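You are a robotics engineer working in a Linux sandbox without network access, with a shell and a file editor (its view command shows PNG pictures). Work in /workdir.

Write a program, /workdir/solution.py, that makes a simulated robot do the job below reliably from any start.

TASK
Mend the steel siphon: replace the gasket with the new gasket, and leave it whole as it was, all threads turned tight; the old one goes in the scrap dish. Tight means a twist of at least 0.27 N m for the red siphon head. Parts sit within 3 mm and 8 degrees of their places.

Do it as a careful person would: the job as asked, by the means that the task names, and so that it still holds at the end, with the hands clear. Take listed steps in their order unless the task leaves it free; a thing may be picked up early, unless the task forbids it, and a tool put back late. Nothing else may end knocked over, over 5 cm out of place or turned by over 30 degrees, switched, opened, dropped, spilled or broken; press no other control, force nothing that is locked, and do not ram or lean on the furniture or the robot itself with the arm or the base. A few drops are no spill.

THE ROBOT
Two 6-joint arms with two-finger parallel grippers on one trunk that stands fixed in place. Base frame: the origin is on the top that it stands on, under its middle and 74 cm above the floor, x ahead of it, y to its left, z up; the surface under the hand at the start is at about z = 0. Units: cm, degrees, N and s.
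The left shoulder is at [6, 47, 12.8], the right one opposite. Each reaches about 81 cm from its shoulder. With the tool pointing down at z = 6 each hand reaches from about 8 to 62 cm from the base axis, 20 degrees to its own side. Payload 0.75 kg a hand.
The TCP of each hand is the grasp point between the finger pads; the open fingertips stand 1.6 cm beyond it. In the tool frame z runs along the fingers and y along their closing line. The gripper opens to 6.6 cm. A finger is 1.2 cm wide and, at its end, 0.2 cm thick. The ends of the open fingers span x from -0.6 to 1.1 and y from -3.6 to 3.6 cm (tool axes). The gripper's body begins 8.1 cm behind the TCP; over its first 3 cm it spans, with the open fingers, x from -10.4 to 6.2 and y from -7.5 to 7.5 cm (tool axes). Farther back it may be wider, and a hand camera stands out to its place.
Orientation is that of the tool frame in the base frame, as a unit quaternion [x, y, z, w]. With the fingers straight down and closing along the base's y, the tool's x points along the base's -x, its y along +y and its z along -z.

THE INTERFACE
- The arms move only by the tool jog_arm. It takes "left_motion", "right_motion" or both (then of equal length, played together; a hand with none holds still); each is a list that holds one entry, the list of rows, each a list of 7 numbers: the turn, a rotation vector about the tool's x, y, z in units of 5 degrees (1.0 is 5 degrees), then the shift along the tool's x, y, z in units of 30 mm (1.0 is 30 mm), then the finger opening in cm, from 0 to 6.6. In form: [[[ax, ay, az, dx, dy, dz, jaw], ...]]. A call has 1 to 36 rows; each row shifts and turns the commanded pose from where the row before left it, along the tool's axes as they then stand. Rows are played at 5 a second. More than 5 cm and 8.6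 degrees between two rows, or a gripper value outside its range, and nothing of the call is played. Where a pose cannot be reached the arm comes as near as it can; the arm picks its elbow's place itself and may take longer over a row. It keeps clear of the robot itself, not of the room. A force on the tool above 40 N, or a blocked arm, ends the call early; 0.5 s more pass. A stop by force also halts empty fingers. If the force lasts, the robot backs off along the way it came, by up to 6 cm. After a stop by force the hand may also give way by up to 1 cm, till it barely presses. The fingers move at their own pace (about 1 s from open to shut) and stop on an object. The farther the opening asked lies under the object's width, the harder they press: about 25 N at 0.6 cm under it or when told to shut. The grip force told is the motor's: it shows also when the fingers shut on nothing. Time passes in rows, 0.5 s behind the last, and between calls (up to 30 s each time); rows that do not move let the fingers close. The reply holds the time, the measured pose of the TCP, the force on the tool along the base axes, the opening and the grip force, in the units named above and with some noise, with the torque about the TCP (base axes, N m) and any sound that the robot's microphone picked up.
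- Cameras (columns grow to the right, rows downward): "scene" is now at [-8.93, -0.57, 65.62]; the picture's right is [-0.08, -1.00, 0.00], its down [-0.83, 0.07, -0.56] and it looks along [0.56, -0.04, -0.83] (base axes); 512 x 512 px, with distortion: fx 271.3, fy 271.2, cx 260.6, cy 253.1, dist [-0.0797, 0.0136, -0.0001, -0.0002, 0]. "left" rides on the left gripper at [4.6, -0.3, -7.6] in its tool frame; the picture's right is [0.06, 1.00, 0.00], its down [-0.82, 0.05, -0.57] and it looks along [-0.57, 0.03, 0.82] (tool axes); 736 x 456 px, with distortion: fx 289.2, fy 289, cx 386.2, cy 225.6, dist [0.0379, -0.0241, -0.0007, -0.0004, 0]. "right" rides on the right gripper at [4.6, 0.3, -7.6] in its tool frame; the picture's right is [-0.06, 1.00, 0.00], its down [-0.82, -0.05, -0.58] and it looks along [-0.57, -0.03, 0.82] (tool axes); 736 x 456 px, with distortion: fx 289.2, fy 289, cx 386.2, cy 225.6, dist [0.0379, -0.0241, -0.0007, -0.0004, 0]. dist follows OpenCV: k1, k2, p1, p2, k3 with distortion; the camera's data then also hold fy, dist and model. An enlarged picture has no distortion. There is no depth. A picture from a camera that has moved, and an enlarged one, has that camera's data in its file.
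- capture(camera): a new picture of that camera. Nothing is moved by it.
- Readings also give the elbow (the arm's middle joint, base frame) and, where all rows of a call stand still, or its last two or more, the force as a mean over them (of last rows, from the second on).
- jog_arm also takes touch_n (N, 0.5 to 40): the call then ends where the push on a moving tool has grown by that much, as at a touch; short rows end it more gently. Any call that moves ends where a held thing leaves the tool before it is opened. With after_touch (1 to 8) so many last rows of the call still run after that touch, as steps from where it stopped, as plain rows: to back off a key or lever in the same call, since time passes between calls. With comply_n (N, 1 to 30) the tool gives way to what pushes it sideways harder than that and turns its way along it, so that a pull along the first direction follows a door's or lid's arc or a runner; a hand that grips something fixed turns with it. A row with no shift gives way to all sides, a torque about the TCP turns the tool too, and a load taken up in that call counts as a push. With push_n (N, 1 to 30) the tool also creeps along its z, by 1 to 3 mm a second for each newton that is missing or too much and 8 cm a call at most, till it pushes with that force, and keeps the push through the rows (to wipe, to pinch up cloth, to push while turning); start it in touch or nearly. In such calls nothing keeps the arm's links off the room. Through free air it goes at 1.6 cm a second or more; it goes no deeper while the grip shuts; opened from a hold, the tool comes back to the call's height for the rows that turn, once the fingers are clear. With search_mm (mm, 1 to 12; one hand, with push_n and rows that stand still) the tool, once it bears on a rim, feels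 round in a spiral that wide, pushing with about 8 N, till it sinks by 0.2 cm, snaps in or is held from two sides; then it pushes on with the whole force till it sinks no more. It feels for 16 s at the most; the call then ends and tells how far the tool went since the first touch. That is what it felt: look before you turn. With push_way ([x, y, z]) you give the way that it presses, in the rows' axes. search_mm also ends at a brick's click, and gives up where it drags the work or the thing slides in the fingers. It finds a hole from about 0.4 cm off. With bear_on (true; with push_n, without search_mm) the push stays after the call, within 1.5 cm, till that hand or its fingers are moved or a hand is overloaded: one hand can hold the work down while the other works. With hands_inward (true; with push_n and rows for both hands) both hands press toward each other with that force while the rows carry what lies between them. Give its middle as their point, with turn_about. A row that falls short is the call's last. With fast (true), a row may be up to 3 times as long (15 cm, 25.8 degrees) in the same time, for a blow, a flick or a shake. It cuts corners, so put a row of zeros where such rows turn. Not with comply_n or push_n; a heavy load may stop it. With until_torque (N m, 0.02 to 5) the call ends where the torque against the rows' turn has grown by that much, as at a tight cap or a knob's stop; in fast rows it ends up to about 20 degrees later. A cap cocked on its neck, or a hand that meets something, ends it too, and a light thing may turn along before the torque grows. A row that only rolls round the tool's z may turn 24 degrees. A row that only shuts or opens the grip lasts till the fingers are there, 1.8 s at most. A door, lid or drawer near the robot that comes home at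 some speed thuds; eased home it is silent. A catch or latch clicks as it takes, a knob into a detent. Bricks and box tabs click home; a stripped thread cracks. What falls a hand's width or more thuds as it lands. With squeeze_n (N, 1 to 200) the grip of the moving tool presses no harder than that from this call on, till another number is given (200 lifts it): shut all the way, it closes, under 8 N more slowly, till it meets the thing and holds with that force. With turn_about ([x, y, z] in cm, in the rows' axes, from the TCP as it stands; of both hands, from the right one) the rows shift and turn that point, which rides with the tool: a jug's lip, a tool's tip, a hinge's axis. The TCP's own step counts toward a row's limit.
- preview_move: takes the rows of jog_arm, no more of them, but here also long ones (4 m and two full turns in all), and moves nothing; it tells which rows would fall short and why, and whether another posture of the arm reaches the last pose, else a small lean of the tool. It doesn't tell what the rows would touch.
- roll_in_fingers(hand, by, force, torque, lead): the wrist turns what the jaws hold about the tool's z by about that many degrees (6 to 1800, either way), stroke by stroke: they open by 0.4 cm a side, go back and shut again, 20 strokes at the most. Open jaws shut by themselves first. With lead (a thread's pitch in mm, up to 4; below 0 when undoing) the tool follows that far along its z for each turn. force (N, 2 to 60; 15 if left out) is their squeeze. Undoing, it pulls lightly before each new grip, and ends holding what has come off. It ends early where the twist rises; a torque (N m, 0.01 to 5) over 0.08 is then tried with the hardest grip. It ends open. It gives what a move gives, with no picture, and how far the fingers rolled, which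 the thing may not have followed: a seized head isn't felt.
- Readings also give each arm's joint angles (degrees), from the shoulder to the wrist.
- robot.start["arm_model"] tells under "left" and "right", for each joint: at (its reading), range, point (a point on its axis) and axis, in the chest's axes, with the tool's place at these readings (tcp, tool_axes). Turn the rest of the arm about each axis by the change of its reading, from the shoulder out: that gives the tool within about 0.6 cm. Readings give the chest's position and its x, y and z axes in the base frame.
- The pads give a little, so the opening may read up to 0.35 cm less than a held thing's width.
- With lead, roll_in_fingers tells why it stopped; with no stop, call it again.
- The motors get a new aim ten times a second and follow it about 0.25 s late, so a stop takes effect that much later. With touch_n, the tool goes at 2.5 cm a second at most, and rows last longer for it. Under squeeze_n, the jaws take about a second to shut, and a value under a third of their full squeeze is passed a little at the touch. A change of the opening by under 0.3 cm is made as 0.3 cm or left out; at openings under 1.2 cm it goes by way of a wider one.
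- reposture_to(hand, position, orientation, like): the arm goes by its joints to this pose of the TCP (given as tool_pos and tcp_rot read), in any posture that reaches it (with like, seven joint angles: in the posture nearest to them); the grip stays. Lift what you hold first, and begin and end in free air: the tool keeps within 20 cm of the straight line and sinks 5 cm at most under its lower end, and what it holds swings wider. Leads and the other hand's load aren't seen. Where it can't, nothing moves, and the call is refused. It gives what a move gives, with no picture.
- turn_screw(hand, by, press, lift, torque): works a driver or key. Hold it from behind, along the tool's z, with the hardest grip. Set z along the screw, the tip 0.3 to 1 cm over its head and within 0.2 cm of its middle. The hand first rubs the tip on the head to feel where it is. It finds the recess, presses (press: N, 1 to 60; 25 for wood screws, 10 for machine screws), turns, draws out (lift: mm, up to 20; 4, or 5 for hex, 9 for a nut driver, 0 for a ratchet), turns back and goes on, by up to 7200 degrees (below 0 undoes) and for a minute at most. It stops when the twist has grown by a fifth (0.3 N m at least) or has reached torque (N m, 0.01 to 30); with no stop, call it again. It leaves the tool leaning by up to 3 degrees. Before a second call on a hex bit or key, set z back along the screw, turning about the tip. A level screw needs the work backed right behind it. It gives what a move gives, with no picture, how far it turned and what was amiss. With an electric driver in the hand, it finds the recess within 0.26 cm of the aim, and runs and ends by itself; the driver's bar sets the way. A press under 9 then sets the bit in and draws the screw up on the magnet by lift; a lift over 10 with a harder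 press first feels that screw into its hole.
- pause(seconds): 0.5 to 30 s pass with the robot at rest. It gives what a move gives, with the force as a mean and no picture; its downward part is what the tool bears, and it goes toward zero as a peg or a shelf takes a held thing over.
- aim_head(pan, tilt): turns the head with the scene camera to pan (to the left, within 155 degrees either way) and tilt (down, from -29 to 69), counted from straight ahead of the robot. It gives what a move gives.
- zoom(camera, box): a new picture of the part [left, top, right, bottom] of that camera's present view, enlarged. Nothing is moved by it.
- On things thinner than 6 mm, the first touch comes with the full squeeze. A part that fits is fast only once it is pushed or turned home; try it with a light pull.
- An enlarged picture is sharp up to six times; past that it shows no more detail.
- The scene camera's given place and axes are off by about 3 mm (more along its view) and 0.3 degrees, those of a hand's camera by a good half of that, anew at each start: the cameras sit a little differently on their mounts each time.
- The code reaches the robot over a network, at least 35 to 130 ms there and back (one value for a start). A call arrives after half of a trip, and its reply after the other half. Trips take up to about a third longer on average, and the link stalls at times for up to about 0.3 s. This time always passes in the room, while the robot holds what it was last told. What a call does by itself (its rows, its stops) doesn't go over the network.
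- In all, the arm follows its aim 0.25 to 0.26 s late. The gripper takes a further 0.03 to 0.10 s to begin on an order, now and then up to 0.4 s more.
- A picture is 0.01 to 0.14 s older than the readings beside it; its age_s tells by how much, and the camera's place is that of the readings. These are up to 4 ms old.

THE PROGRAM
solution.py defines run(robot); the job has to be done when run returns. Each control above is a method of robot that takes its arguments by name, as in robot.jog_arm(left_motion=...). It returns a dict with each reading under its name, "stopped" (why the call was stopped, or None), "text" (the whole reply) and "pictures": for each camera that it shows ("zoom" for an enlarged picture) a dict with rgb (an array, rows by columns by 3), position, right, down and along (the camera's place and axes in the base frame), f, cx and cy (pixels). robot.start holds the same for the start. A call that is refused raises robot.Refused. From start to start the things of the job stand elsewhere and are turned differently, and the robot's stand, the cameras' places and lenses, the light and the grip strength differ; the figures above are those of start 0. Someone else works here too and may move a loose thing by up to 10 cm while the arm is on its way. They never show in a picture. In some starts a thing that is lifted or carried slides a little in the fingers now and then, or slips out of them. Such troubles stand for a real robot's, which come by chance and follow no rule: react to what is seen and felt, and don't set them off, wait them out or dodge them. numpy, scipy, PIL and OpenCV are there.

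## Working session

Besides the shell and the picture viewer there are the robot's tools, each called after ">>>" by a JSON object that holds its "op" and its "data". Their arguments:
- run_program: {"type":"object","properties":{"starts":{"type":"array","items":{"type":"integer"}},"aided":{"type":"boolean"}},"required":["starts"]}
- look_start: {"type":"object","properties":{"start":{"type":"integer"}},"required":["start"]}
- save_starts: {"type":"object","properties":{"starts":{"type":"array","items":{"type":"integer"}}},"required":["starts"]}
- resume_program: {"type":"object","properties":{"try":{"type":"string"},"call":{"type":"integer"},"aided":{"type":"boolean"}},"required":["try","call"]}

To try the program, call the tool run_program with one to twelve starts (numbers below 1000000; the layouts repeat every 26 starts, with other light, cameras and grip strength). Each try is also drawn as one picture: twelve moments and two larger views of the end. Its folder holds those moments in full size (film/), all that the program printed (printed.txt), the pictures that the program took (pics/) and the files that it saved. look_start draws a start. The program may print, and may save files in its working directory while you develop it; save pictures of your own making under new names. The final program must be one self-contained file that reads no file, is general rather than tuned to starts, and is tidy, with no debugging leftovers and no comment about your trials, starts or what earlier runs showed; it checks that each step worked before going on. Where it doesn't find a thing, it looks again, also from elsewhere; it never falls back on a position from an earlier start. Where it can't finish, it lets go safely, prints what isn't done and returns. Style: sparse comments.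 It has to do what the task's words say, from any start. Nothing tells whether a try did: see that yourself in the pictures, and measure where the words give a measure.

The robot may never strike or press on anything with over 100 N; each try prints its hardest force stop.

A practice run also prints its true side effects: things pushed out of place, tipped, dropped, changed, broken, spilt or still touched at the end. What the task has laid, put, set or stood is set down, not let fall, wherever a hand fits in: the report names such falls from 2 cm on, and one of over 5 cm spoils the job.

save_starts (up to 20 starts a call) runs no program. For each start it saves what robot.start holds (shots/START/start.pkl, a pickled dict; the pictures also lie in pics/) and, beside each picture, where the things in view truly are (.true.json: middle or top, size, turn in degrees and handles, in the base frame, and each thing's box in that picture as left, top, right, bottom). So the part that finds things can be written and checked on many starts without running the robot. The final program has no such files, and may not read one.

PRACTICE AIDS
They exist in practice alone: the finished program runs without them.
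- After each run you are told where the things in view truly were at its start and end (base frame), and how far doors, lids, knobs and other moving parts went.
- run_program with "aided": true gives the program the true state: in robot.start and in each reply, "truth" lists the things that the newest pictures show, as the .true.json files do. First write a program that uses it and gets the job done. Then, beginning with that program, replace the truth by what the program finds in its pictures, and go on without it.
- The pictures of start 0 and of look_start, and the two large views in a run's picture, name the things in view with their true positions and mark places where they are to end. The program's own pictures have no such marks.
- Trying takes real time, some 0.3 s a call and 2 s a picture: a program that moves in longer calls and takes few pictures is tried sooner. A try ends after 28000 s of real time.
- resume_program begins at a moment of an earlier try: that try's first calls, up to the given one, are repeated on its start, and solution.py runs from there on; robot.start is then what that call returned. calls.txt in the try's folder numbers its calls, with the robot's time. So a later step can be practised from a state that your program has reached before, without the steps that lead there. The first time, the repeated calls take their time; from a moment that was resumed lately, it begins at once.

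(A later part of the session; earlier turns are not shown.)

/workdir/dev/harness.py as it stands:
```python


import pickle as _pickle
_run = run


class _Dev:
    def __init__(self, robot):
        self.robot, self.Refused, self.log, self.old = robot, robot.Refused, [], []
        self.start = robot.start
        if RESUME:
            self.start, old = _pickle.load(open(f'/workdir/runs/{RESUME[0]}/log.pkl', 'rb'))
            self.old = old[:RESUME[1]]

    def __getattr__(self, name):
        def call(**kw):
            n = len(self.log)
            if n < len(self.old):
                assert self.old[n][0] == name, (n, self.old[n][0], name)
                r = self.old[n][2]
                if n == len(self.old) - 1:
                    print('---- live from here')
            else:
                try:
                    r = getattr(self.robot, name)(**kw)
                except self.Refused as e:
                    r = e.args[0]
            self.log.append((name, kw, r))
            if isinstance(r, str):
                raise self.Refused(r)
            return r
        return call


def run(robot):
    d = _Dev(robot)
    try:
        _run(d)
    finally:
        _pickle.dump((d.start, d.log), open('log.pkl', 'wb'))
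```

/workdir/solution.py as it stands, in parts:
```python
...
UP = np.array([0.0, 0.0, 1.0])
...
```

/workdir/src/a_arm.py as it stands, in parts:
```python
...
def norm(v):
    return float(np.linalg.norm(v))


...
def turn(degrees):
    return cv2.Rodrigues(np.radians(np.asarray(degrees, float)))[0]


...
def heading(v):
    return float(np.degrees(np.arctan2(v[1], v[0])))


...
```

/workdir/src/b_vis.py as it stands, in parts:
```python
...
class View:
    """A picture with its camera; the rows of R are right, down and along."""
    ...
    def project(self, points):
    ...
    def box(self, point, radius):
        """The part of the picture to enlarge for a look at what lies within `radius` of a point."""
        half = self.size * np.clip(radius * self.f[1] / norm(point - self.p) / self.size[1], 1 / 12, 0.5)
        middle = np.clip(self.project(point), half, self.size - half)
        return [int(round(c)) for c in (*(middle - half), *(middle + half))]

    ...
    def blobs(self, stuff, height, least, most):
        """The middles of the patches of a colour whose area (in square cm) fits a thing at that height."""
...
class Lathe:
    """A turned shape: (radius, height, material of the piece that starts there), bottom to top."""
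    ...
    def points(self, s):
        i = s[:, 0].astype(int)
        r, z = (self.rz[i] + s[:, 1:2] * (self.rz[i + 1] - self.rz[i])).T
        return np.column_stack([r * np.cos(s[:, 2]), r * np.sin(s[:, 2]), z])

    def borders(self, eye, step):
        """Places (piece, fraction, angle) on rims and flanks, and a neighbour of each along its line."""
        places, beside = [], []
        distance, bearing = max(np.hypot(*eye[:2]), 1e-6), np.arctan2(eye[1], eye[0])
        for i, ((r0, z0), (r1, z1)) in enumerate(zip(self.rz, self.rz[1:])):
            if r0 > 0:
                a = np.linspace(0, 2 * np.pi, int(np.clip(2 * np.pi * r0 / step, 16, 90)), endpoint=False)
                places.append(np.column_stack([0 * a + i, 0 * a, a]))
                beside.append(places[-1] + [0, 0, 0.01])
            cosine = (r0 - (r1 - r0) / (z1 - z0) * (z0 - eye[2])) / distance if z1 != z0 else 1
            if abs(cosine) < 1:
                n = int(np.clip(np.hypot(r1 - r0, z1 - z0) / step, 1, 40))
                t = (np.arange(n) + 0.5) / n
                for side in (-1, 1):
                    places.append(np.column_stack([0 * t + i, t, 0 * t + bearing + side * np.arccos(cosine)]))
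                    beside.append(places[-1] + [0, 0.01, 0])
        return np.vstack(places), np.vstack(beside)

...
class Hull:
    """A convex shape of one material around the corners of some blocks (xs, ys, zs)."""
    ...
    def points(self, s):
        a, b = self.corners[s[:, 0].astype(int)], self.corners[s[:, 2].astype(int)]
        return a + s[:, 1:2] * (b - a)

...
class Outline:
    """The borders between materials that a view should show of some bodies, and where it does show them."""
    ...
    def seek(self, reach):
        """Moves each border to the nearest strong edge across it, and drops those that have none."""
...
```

View /workdir/pics/m.png

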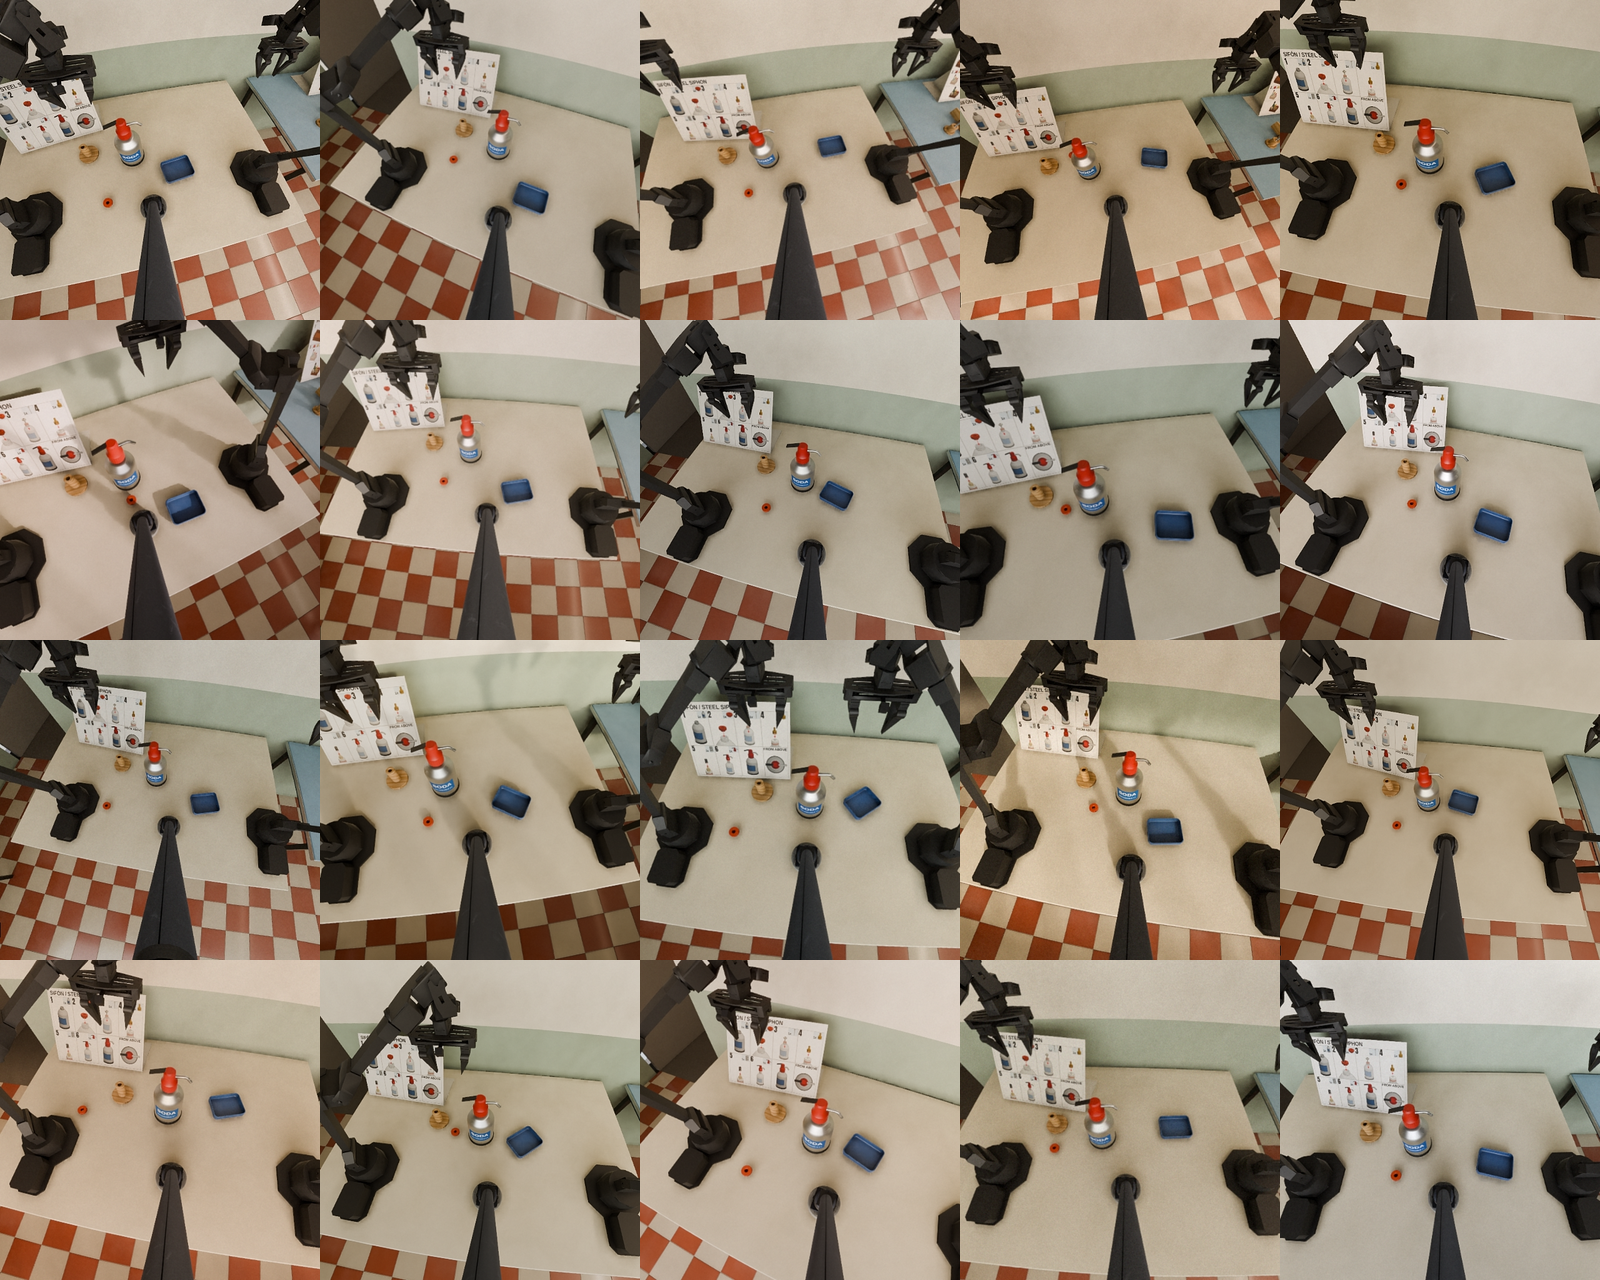

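```bash
cd /workdir && cat > src/c_shapes.py <<'E'


def gasket_shape(stuff):
    return Lathe((0, 0, stuff), (1.08, 0, stuff), (1.25, 0.7, stuff), (1.85, 0.7, stuff), (1.85, 1.6, stuff),
                 (0.66, 1.6, 'hole'), (0.55, 1.45, 'hole'), (0.55, 0.1, 'hole'), (0, 0.1))


BOTTLE = [Lathe((0, 0, 'black'), (5.5, 0, 'black'), (5.5, 1.33, 'black'), (5.22, 1.5, 'steel'), (5.22, 12.3, 'steel'),
                (4.9, 13.6, 'steel'), (4.0, 14.8, 'steel'), (2.6, 16.0, 'steel'), (1.85, 16.6, 'steel'),
                (1.85, 18.5, 'steel'), (1.3, 18.5, 'black'), (1.3, 15, 'black'), (0, 15))]
HEAD = [Lathe((2.1, 0, 'vague'), (2.6, 0, 'red'), (2.6, 3.0, 'red'), (1.8, 4.4, 'red'), (1.8, 7.0, 'red'),
              (1.4, 7.4, 'red'), (0, 7.4)),
        Hull('black', ([0], [-0.72, 0.72], [7.2, 7.6]), ([6], [-0.72, 0.72], [6.0, 6.4])),
        Hull('vague', ([-1.7, -5], [-0.55, 0.55], [4.6, 5.9]), ([-7.1], [-0.55, 0.55], [3, 4.4]))]
TUBE = [Lathe((0, -15, 'white'), (0.5, -15, 'white'), (0.5, 0, 'white'), (1.8, 0, 'white'), (1.8, 0.9, 'white'),
              (1.02, 0.9, 'brass'), (1.02, 2.2, 'brass'), (0.75, 2.2, 'vague'), (0.8, 4.4, 'vague'), (0, 4.4))]
STAND = [Lathe((0, 0, 'wood'), (4.5, 0, 'wood'), (4.5, 1.0, 'wood'), (1.4, 1.0, 'wood'), (1.4, 7.5, 'wood'), (0, 7.5))]
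DISH = [Hull('blue', ([-6.5, 6.5], [-4.3, 4.3], [0, 2.5]), ([-5.8, 5.8], [-5, 5], [0, 2.5]))]
MAST = Lathe((0, 0, 'vague'), (6, 0, 'vague'), (6, 2, 'vague'), (3, 3, 'vague'), (3, 52, 'vague'), (0, 52))
ARM_BASE = Lathe((0, 0, 'vague'), (11, 0, 'vague'), (11, 2.5, 'vague'), (6.5, 2.5, 'vague'), (6.5, 18, 'vague'), (0, 18))

# A finger in the tool's frame, with its pad at y = 0, and the blocks of the gripper's body.
FINGER_TIP = Hull('black', ([-0.18, 0.80], [0, 0.2], [1.67]), ([-0.80, 1.84], [0, 0.65], [-2]))
FINGER_ROOT = Hull('vague', ([-1.0, 2.05], [-0.1, 0.95], [-1.7]), ([-2, 4], [-0.1, 5], [-6]))
FINGER_BULK = Hull('vague', ([-0.35, 0.95], [-0.12, 0.4], [1.85]), ([-0.95, 2.1], [-0.12, 1.2], [-2]),
                   ([-2.8, 3.2], [-0.12, 3.2], [-5]), ([-3, 3], [-0.12, 4.2], [-7.4]))
GRIPPER = [Hull('vague', block) for block in (([-2.8, 2.8], [-7.5, 7.5], [-10.7, -8.1]), ([0, 6.2], [-1.5, 1.5], [-9.6, -7.3]),
                                              ([-11.3, -3], [-2.3, 2.3], [-14.6, -10.7]), ([-3.3, 3.3], [-3.3, 3.3], [-23, -10.7]))]

RIM, SEAT, FLANGE, HEAD_TIGHT, HEAD_LOOSE = 18.5, 17.8, 19.4, 17.27, 18.17  # heights on the bottle
PITCH = 0.3


def fingers(gap, shape):
    return [(shape, np.array([0, side * gap / 2, 0]), np.diag([1.0, side, 1.0])) for side in (-1, 1)]


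def surface(bodies):
    """Points on the surfaces of some bodies."""
    return np.vstack([shape.surface() @ axes.T + p for shape, p, axes in bodies])


class Thing:
    """A thing with its pose on the table, on another thing or in a hand."""

    def __init__(self, name, shapes, patch=None, yaws=(0,), width=0.0):
        self.name, self.shapes, self.patch, self.yaws, self.width = name, shapes, patch, yaws, width
        self.on, self.p, self.R, self.squash = None, None, EYE, EYE

    def frame(self, changes=()):
        """Its pose in the base frame, with `changes` made to it and to what carries it."""
        p, R = self.p, self.R
        if self in changes:
            p, R = p + changes[self][:3], turn(changes[self][3:]) @ R
        if self.on is None:
            return p, R
        origin, axes = self.on.frame(changes)
        return origin + axes @ p, axes @ R

    def adopt(self, change):
        self.p, self.R = self.p + change[:3], turn(change[3:]) @ self.R

    def bodies(self, changes=()):
        p, R = self.frame(changes)
        return [(shape, p, R @ self.squash) for shape in self.shapes]

    def put(self, on, p, yaw=0.0):
        self.on, self.p, self.R, self.squash = on, np.array(p, float), turn(UP * yaw), EYE

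    @property
    def at(self):
        return self.frame()[0]

    @property
    def yaw(self):
        return heading(self.frame()[1][:, 0])
E
python3 - <<'E'
import re
s=open('/workdir/src/b_vis.py').read()
s=s.replace('''    def borders(self, eye, step):
        """Places (piece, fraction, angle)''','''    def surface(self):
        return self.points(np.array([(i, t, a) for i, (start, end) in enumerate(zip(self.rz, self.rz[1:]))
                                     for t in np.arange(0, 1, 2 / norm(end - start))
                                     for a in np.arange(0, 6.2, 1.5 / max(start[0], end[0], 1))]))

    def borders(self, eye, step):
        """Places (piece, fraction, angle)''')
s=s.replace('''    def borders(self, eye, step):
        """Places (corner, fraction, corner)''','''    def surface(self):
        pairs = {tuple(sorted(pair)) for a, b, c in self.hull.simplices for pair in ((a, b), (b, c), (c, a))}
        return self.points(np.array([(a, t, b) for a, b in pairs
                                     for t in np.linspace(0, 1, int(norm(self.corners[a] - self.corners[b]) / 2) + 2)]))

    def distance(self, points):
        """At most the distance from the nearest of the points."""
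        return (points @ self.hull.equations[:, :3].T + self.hull.equations[:, 3]).max(1).min()

    def borders(self, eye, step):
        """Places (corner, fraction, corner)''')
open('/workdir/src/b_vis.py','w').write(s)
E
cat > mk.sh <<'E'
cd /workdir; cat src/[a-z]_*.py > solution.py
if [ "$1" = final ]; then python3 -m py_compile solution.py && echo built final; exit; fi
cat dev/debug.py >> solution.py
if [ -n "$1" ]; then echo "RESUME=('$1',$2)" >> solution.py; else echo "RESUME=None" >> solution.py; fi
cat dev/harness.py >> solution.py; python3 -m py_compile solution.py && echo built
E
chmod +x mk.sh; touch dev/debug.py
cat > dev/t.py <<'E'
import json,pickle,glob,sys,time
for _f in sorted(glob.glob('/workdir/src/[a-z]_*.py')): exec(compile(open(_f).read(),_f,'exec'))
from PIL import Image
np.set_printoptions(precision=2,suppress=True,linewidth=200)
def load(f):
    f=f.rsplit('.',1)[0] if f.endswith(('.png','.json')) else f
    d=json.load(open(f+'.json')); d['rgb']=np.array(Image.open(f+'.png').convert('RGB')); return View(d)
def truth(s):
    return {t['name']:t for t in json.load(open(f'/workdir/shots/{s}/pics/000_scene.true.json'))['things'] if 'centre' in t}
def draw(v,bodies,s=2,reach=None,box=None):
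    o=Outline(v,bodies)
    im=cv2.resize(v.rgb,None,fx=s,fy=s,interpolation=cv2.INTER_CUBIC)
    for u in (o.uv+0.5)*s-0.5: cv2.circle(im,(int(round(u[0])),int(round(u[1]))),1,(0,255,0),-1)
    if reach:
        for u in (o.seek(reach).uv+0.5)*s-0.5: cv2.circle(im,(int(round(u[0])),int(round(u[1]))),1,(255,0,255),-1)
    if box is not None: im=im[max(0,int(box[1]*s)):int(box[3]*s),max(0,int(box[0]*s)):int(box[2]*s)]
    return im
def grid(ims,out='/workdir/pics/m.png',cols=2):
    W=max(i.shape[1] for i in ims);H=max(i.shape[0] for i in ims)
    M=np.zeros((H*((len(ims)+cols-1)//cols),W*cols,3),np.uint8)
    for j,i in enumerate(ims): M[H*(j//cols):H*(j//cols)+i.shape[0],W*(j%cols):W*(j%cols)+i.shape[1]]=i
    Image.fromarray(M).save(out)
E
cat > /tmp/t1.py <<'E'
exec(open('/workdir/dev/t.py').read())
for s in range(26):
    T=truth(s); st=pickle.load(open(f'/workdir/shots/{s}/start.pkl','rb')); v=View(st['pictures']['scene'])
    c=lambda n: np.array(T[n]['centre'])*FLAT
    def rel(p):
        u=v.project(p).round().astype(int); return (v.smooth[u[1],u[0]]/v.table)
    B=c('steel siphon bottle')
    near=lambda L,p: (len(L), round(min([norm((a-p)*FLAT) for a in L],default=99),1))
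    print(s,B[:2],c('new gasket')[:2],np.round(st['left_tool_pos']),np.round(st['right_tool_pos']),v.table.round(),
      near(v.blobs('red',1.2,6,20),c('new gasket')),near(v.blobs('red',21,15,45),B),near(v.blobs('blue',1.5,70,220),c('scrap dish')),near(v.blobs('wood',2,35,110),c('tube stand')),near(v.blobs('blue',7.4,12,60),B),rel(c('tube stand')+[-3,0,1]))
E
python3 /tmp/t1.py
```

```text
0 [25.6  5. ] [18.1 18.8] [30. 19. 36.] [ 30. -47.  32.] [180. 165. 145.] (2, 0.3) (1, 0.5) (1, 0.8) (2, 0.3) (0, 99) [0.76 0.57 0.29]Traceback (most recent call last):
  File "/tmp/t1.py", line 10, in <module>
    near(v.blobs('red',1.2,6,20),c('new gasket')),near(v.blobs('red',21,15,45),B),near(v.blobs('blue',1.5,70,220),c('scrap dish')),near(v.blobs('wood',2,35,110),c('tube stand')),near(v.blobs('blue',7.4,12,60),B),rel(c('tube stand')+[-3,0,1]))
                                                                                                                  ~^^^^^^^^^^^^^^
  File "/tmp/t1.py", line 4, in <lambda>
    c=lambda n: np.array(T[n]['centre'])*FLAT
                         ~^^^
KeyError: 'scrap dish'
```

```bash
cd /workdir && python3 - <<'E'
s=open('dev/t.py').read()
s=s.replace("return {t['name']:t for t in json.load(open(f'/workdir/shots/{s}/pics/000_scene.true.json'))['things'] if 'centre' in t}","return {t['name']:{'centre':t.get('top'),**t} for t in json.load(open(f'/workdir/shots/{s}/pics/000_scene.true.json'))['things']}")
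open('dev/t.py','w').write(s)
E
python3 /tmp/t1.py
```

```text
0 [25.6  5. ] [18.1 18.8] [30. 19. 36.] [ 30. -47.  32.] [180. 165. 145.] (2, 0.3) (1, 0.5) (1, 0.8) (2, 0.3) (0, 99) [0.76 0.57 0.29]
1 [25.6  5. ] [ 6.2 17.7] [25. 14. 36.] [ 30. -47.  32.] [190. 174. 153.] (3, 0.4) (1, 1.0) (1, 0.9) (5, 0.7) (0, 99) [0.79 0.6  0.34]
2 [30.6 10. ] [17.9 27.2] [30. 30. 36.] [ 30. -47.  32.] [179. 169. 151.] (3, 0.3) (6, 0.9) (1, 0.4) (3, 0.4) (0, 99) [0.83 0.64 0.39]
3 [20.6 10. ] [ 4.9 20.2] [29. 30. 39.] [ 30. -47.  32.] [193. 173. 150.] (4, 0.5) (1, 0.4) (1, 0.7) (5, 0.3) (0, 99) [0.77 0.58 0.3 ]
4 [20.6 10. ] [29.9 18.2] [30. 29. 36.] [ 30. -47.  32.] [189. 165. 136.] (2, 19.9) (1, 0.5) (1, 1.1) (3, 0.2) (0, 99) [0.74 0.55 0.23]
5 [20.6 10. ] [ 9.5 18.8] [29. 31. 36.] [ 30. -47.  32.] [179. 161. 134.] (3, 0.1) (2, 0.9) (1, 1.2) (1, 0.6) (0, 99) [0.8 0.6 0.3]
6 [20.6  0. ] [10.8  1.3] [30. 47. 36.] [ 30. -18.  36.] [188. 170. 153.] (5, 0.5) (4, 0.8) (1, 1.4) (1, 0.5) (0, 99) [0.92 0.71 0.45]
7 [25.6 10. ] [21.5 21.3] [31. 28. 36.] [ 30. -47.  32.] [193. 174. 147.] (5, 0.2) (6, 0.8) (1, 0.7) (2, 0.2) (0, 99) [0.85 0.62 0.34]
8 [25.6  5. ] [24.8 36.4] [27. 24. 36.] [ 30. -47.  32.] [179. 173. 157.] (4, 0.4) (4, 1.4) (1, 0.6) (1, 0.9) (0, 99) [0.88 0.67 0.42]
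9 [30.6 10. ] [14.3 20.9] [28. 22. 36.] [ 30. -47.  32.] [187. 177. 159.] (4, 0.6) (9, 1.5) (0, 99) (1, 1.4) (1, 29.3) [0.94 0.73 0.49]
10 [30.6 10. ] [10.  25.7] [27. 23. 36.] [ 30. -47.  32.] [188. 171. 146.] (2, 0.3) (3, 1.1) (0, 99) (3, 0.7) (1, 17.5) [0.64 0.45 0.17]
11 [30.6 10. ] [14.1 22.3] [29. 30. 36.] [ 30. -47.  32.] [169. 162. 144.] (5, 0.6) (3, 0.7) (1, 0.5) (2, 0.6) (1, 4.9) [0.73 0.53 0.3 ]
12 [20.6  5. ] [18.8 15.5] [29. 21. 36.] [ 30. -47.  32.] [167. 158. 140.] (2, 0.2) (1, 0.8) (1, 0.6) (1, 0.3) (0, 99) [0.8  0.61 0.35]
13 [30.6 10. ] [20.  22.1] [27. 23. 36.] [ 30. -47.  32.] [189. 179. 162.] (4, 0.2) (5, 0.6) (1, 1.6) (5, 0.2) (1, 4.9) [0.84 0.63 0.38]
14 [20.6  5. ] [14.8 25. ] [29. 21. 36.] [ 30. -47.  32.] [191. 177. 155.] (7, 0.3) (1, 0.7) (1, 1.7) (1, 0.4) (0, 99) [0.84 0.64 0.38]
15 [25.6 10. ] [ 5.9 31.3] [27. 32. 36.] [ 30. -47.  32.] [167. 158. 138.] (9, 0.5) (5, 0.8) (1, 0.5) (5, 0.6) (0, 99) [0.79 0.56 0.28]
16 [25.6 10. ] [10.7 16.9] [27. 23. 36.] [ 30. -47.  32.] [183. 170. 147.] (4, 0.4) (5, 0.3) (1, 1.3) (1, 0.3) (0, 99) [0.86 0.65 0.37]
17 [20.6 10. ] [16.7 20.1] [31. 34. 36.] [ 30. -47.  32.] [182. 172. 154.] (8, 0.7) (4, 0.1) (0, 99) (1, 1.2) (1, 22.3) [0.89 0.68 0.43]
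18 [20.6  0. ] [ 7.5 27.5] [26. 13. 36.] [ 26. -13.  36.] [183. 174. 154.] (6, 0.2) (1, 0.9) (1, 0.6) (1, 0.4) (0, 99) [0.75 0.56 0.33]
19 [30.6  5. ] [21.7 18.1] [30. 18. 36.] [ 30. -47.  32.] [194. 176. 148.] (3, 0.2) (3, 0.9) (1, 1.6) (1, 0.4) (2, 5.1) [0.93 0.72 0.41]
20 [20.6 10. ] [ 6.9 22.4] [29. 30. 36.] [ 30. -47.  32.] [180. 165. 139.] (7, 0.9) (2, 0.6) (0, 99) (3, 1.1) (1, 15.2) [0.81 0.6  0.32]
21 [25.6  5. ] [20.4 39. ] [29. 20. 36.] [ 30. -47.  32.] [192. 173. 148.] (4, 0.5) (5, 0.3) (0, 99) (1, 0.2) (1, 22.1) [0.86 0.64 0.38]
22 [25.6  5. ] [25.1 16.3] [26. 13. 36.] [ 30. -47.  32.] [184. 172. 151.] (5, 0.3) (2, 0.8) (1, 1.3) (2, 0.3) (0, 99) [0.77 0.57 0.28]
23 [20.6 10. ] [-0.1 28.3] [25. 33. 36.] [ 30. -47.  32.] [196. 181. 162.] (6, 0.7) (1, 1.3) (0, 99) (2, 1.4) (1, 17.6) [0.87 0.66 0.41]
24 [20.6 10. ] [14.5 28.5] [29. 30. 36.] [ 30. -47.  32.] [185. 170. 147.] (2, 0.5) (1, 0.8) (1, 0.8) (1, 1.0) (0, 99) [0.79 0.58 0.33]
25 [20.6 10. ] [ 7.8 17. ] [30. 30. 36.] [ 30. -47.  32.] [180. 174. 159.] (1, 0.3) (1, 0.7) (1, 0.6) (1, 0.5) (0, 99) [0.82 0.61 0.36]
```

```bash
cd /workdir && cat > /tmp/t1.py <<'E'
exec(open('/workdir/dev/t.py').read())
ims=[]
for s in (4,9,10,21,6,19):
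    T=truth(s); st=pickle.load(open(f'/workdir/shots/{s}/start.pkl','rb')); v=View(st['pictures']['scene'])
    c=lambda n: np.array(T[n]['centre'])*FLAT
    def rel(p):
        u=v.project(p).round().astype(int); return (v.smooth[u[1],u[0]]/v.table)
    B=c('steel siphon bottle')
    print(s,rel(c('scrap dish')),rel(c('scrap dish')+[3,0,0]),rel(B+[-5.2,0,9.8]),rel(B+[-5.2,0,4.8]),rel(B+[-5.2,0,12]))
    u=v.project(B+UP*5).astype(int)
    bod=[(sh,B,EYE) for sh in BOTTLE]+[(sh,B+UP*17.27,turn(UP*90)) for sh in HEAD]+[(STAND[0],c('tube stand'),EYE),(gasket_shape('red'),c('new gasket'),EYE),(DISH[0],c('scrap dish'),turn(UP*T['scrap dish']['yaw']))]
    ims.append(draw(v,bod,3,box=[u[0]-110,u[1]-70,u[0]+150,u[1]+75]))
grid(ims)
E
python3 /tmp/t1.py
```

```text
4 [0.27 0.37 0.55] [0.25 0.37 0.56] [0.63 0.81 1.08] [0.6  0.66 0.71] [0.77 0.76 0.72]
9 [0.32 0.45 0.69] [0.32 0.47 0.75] [0.77 0.83 0.97] [0.62 0.8  1.1 ] [0.94 0.92 0.94]
10 [0.21 0.29 0.43] [0.2  0.29 0.45] [0.42 0.54 0.73] [0.39 0.52 0.71] [0.71 0.68 0.6 ]
21 [0.34 0.42 0.59] [0.36 0.47 0.69] [0.77 0.93 1.2 ] [0.73 0.73 0.74] [0.79 0.77 0.76]
6 [0.24 0.37 0.6 ] [0.36 0.54 0.85] [0.69 0.88 1.16] [0.59 0.71 0.88] [0.78 0.7  0.65]
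19 [0.25 0.36 0.58] [0.3  0.47 0.76] [0.43 0.67 1.01] [0.55 0.69 0.85] [0.79 0.76 0.68]
```

View /workdir/pics/m.png

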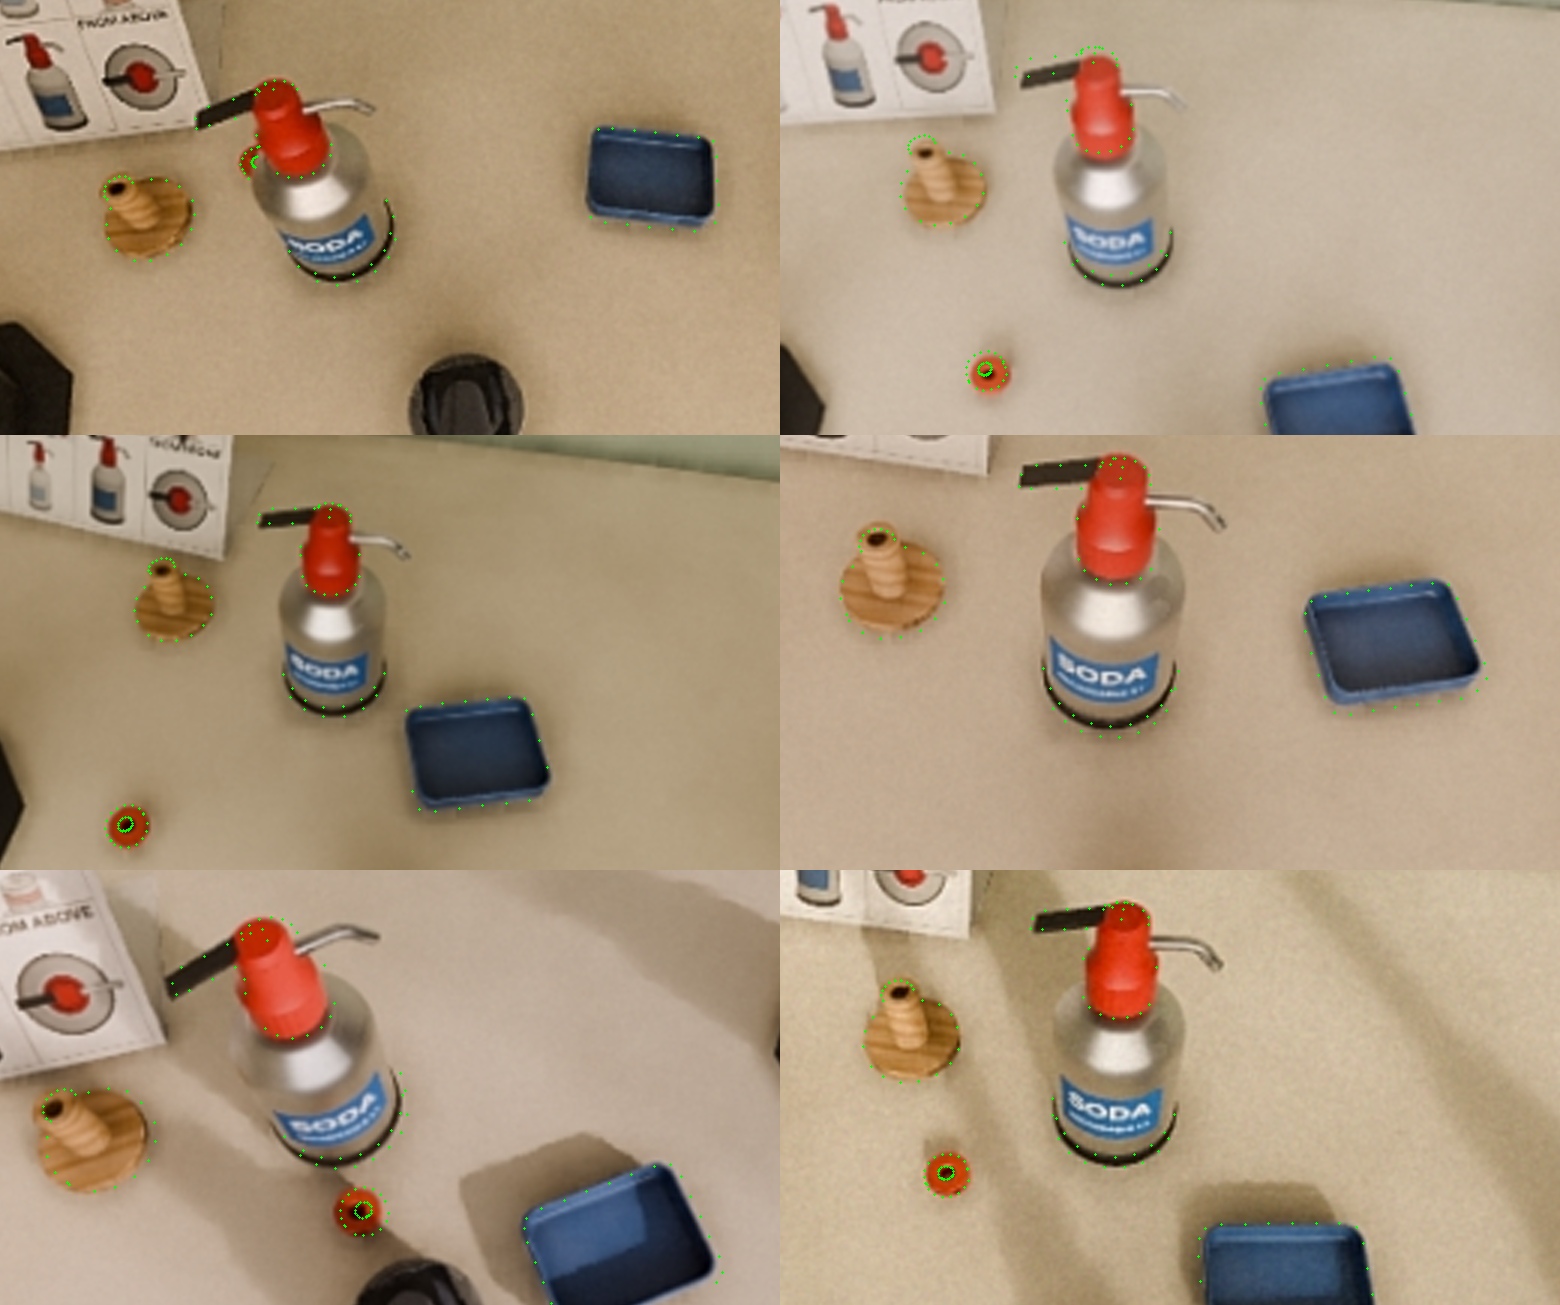

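```bash
cd /workdir && sed -i "s/'blue': (b > 1.9 \* r) \& (b > 0.25)/'blue': (b > 1.4 * r) \& (b > 0.25)/" src/b_vis.py && cat > /tmp/t1.py <<'E'
exec(open('/workdir/dev/t.py').read())
st,log=pickle.load(open('/workdir/runs/025_start0/log.pkl','rb'))
L=[(i,n,kw,r) for i,(n,kw,r) in enumerate(log) if n in('capture','zoom') and not isinstance(r,str)]
print([(i,kw['camera'][0]+('z' if n=='zoom' else '')) for i,n,kw,r in L])
E
python3 /tmp/t1.py
```

```text
[(1, 'r'), (4, 'l'), (6, 'l'), (20, 'r'), (33, 'r'), (44, 'r'), (55, 'r'), (70, 'r'), (83, 'r'), (92, 'rz'), (94, 'rz'), (96, 'rz'), (98, 'rz'), (100, 'r'), (101, 'rz'), (102, 'sz'), (112, 'l'), (120, 'r'), (126, 'r'), (132, 'r'), (133, 'lz'), (135, 'lz'), (136, 'r'), (139, 'r'), (140, 'l'), (144, 'r'), (145, 'l'), (146, 'rz'), (147, 'lz'), (148, 'sz'), (155, 'l'), (159, 'l'), (161, 'l'), (163, 'l'), (164, 'sz'), (169, 'l'), (170, 'sz'), (183, 'l'), (190, 'l'), (197, 'l'), (203, 'l'), (204, 'sz'), (212, 'l'), (213, 'sz'), (223, 'l'), (225, 'l'), (227, 'l'), (230, 'l'), (238, 'l'), (240, 'l'), (242, 'l'), (244, 'l'), (246, 'l'), (248, 'l'), (254, 'l'), (256, 'l'), (258, 'l'), (261, 'l'), (271, 'rz'), (272, 'lz'), (273, 'sz'), (284, 'r'), (291, 'l'), (298, 'l'), (305, 'l'), (306, 'l'), (312, 'l'), (313, 'rz'), (314, 'sz'), (316, 'rz'), (318, 'rz'), (320, 'rz'), (322, 'rz'), (324, 'rz'), (326, 'rz'), (328, 'rz'), (330, 'rz'), (332, 'rz'), (334, 'rz'), (336, 'rz'), (347, 'rz'), (361, 'rz'), (377, 'rz'), (391, 'rz'), (404, 'rz'), (420, 'rz'), (422, 'rz'), (424, 'rz'), (426, 'rz'), (428, 'rz'), (430, 'rz'), (434, 'rz')]
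```

```bash
cd /workdir && cat >> dev/t.py <<'E'
def logged(run):
    return pickle.load(open(glob.glob(f'/workdir/runs/{run:03d}_*/log.pkl')[0],'rb'))
def pic(log,i):
    return View(list(log[i][2]['pictures'].values())[0])
E
cat > /tmp/t1.py <<'E'
exec(open('/workdir/dev/t.py').read())
st,log=logged(25)
ims=[]
for i in (1,20,92,434): ims.append(pic(log,i).rgb)
for i in (4,6): ims.append(pic(log,i).rgb)
grid(ims)
E
python3 /tmp/t1.py
```

```text
(no output)
```

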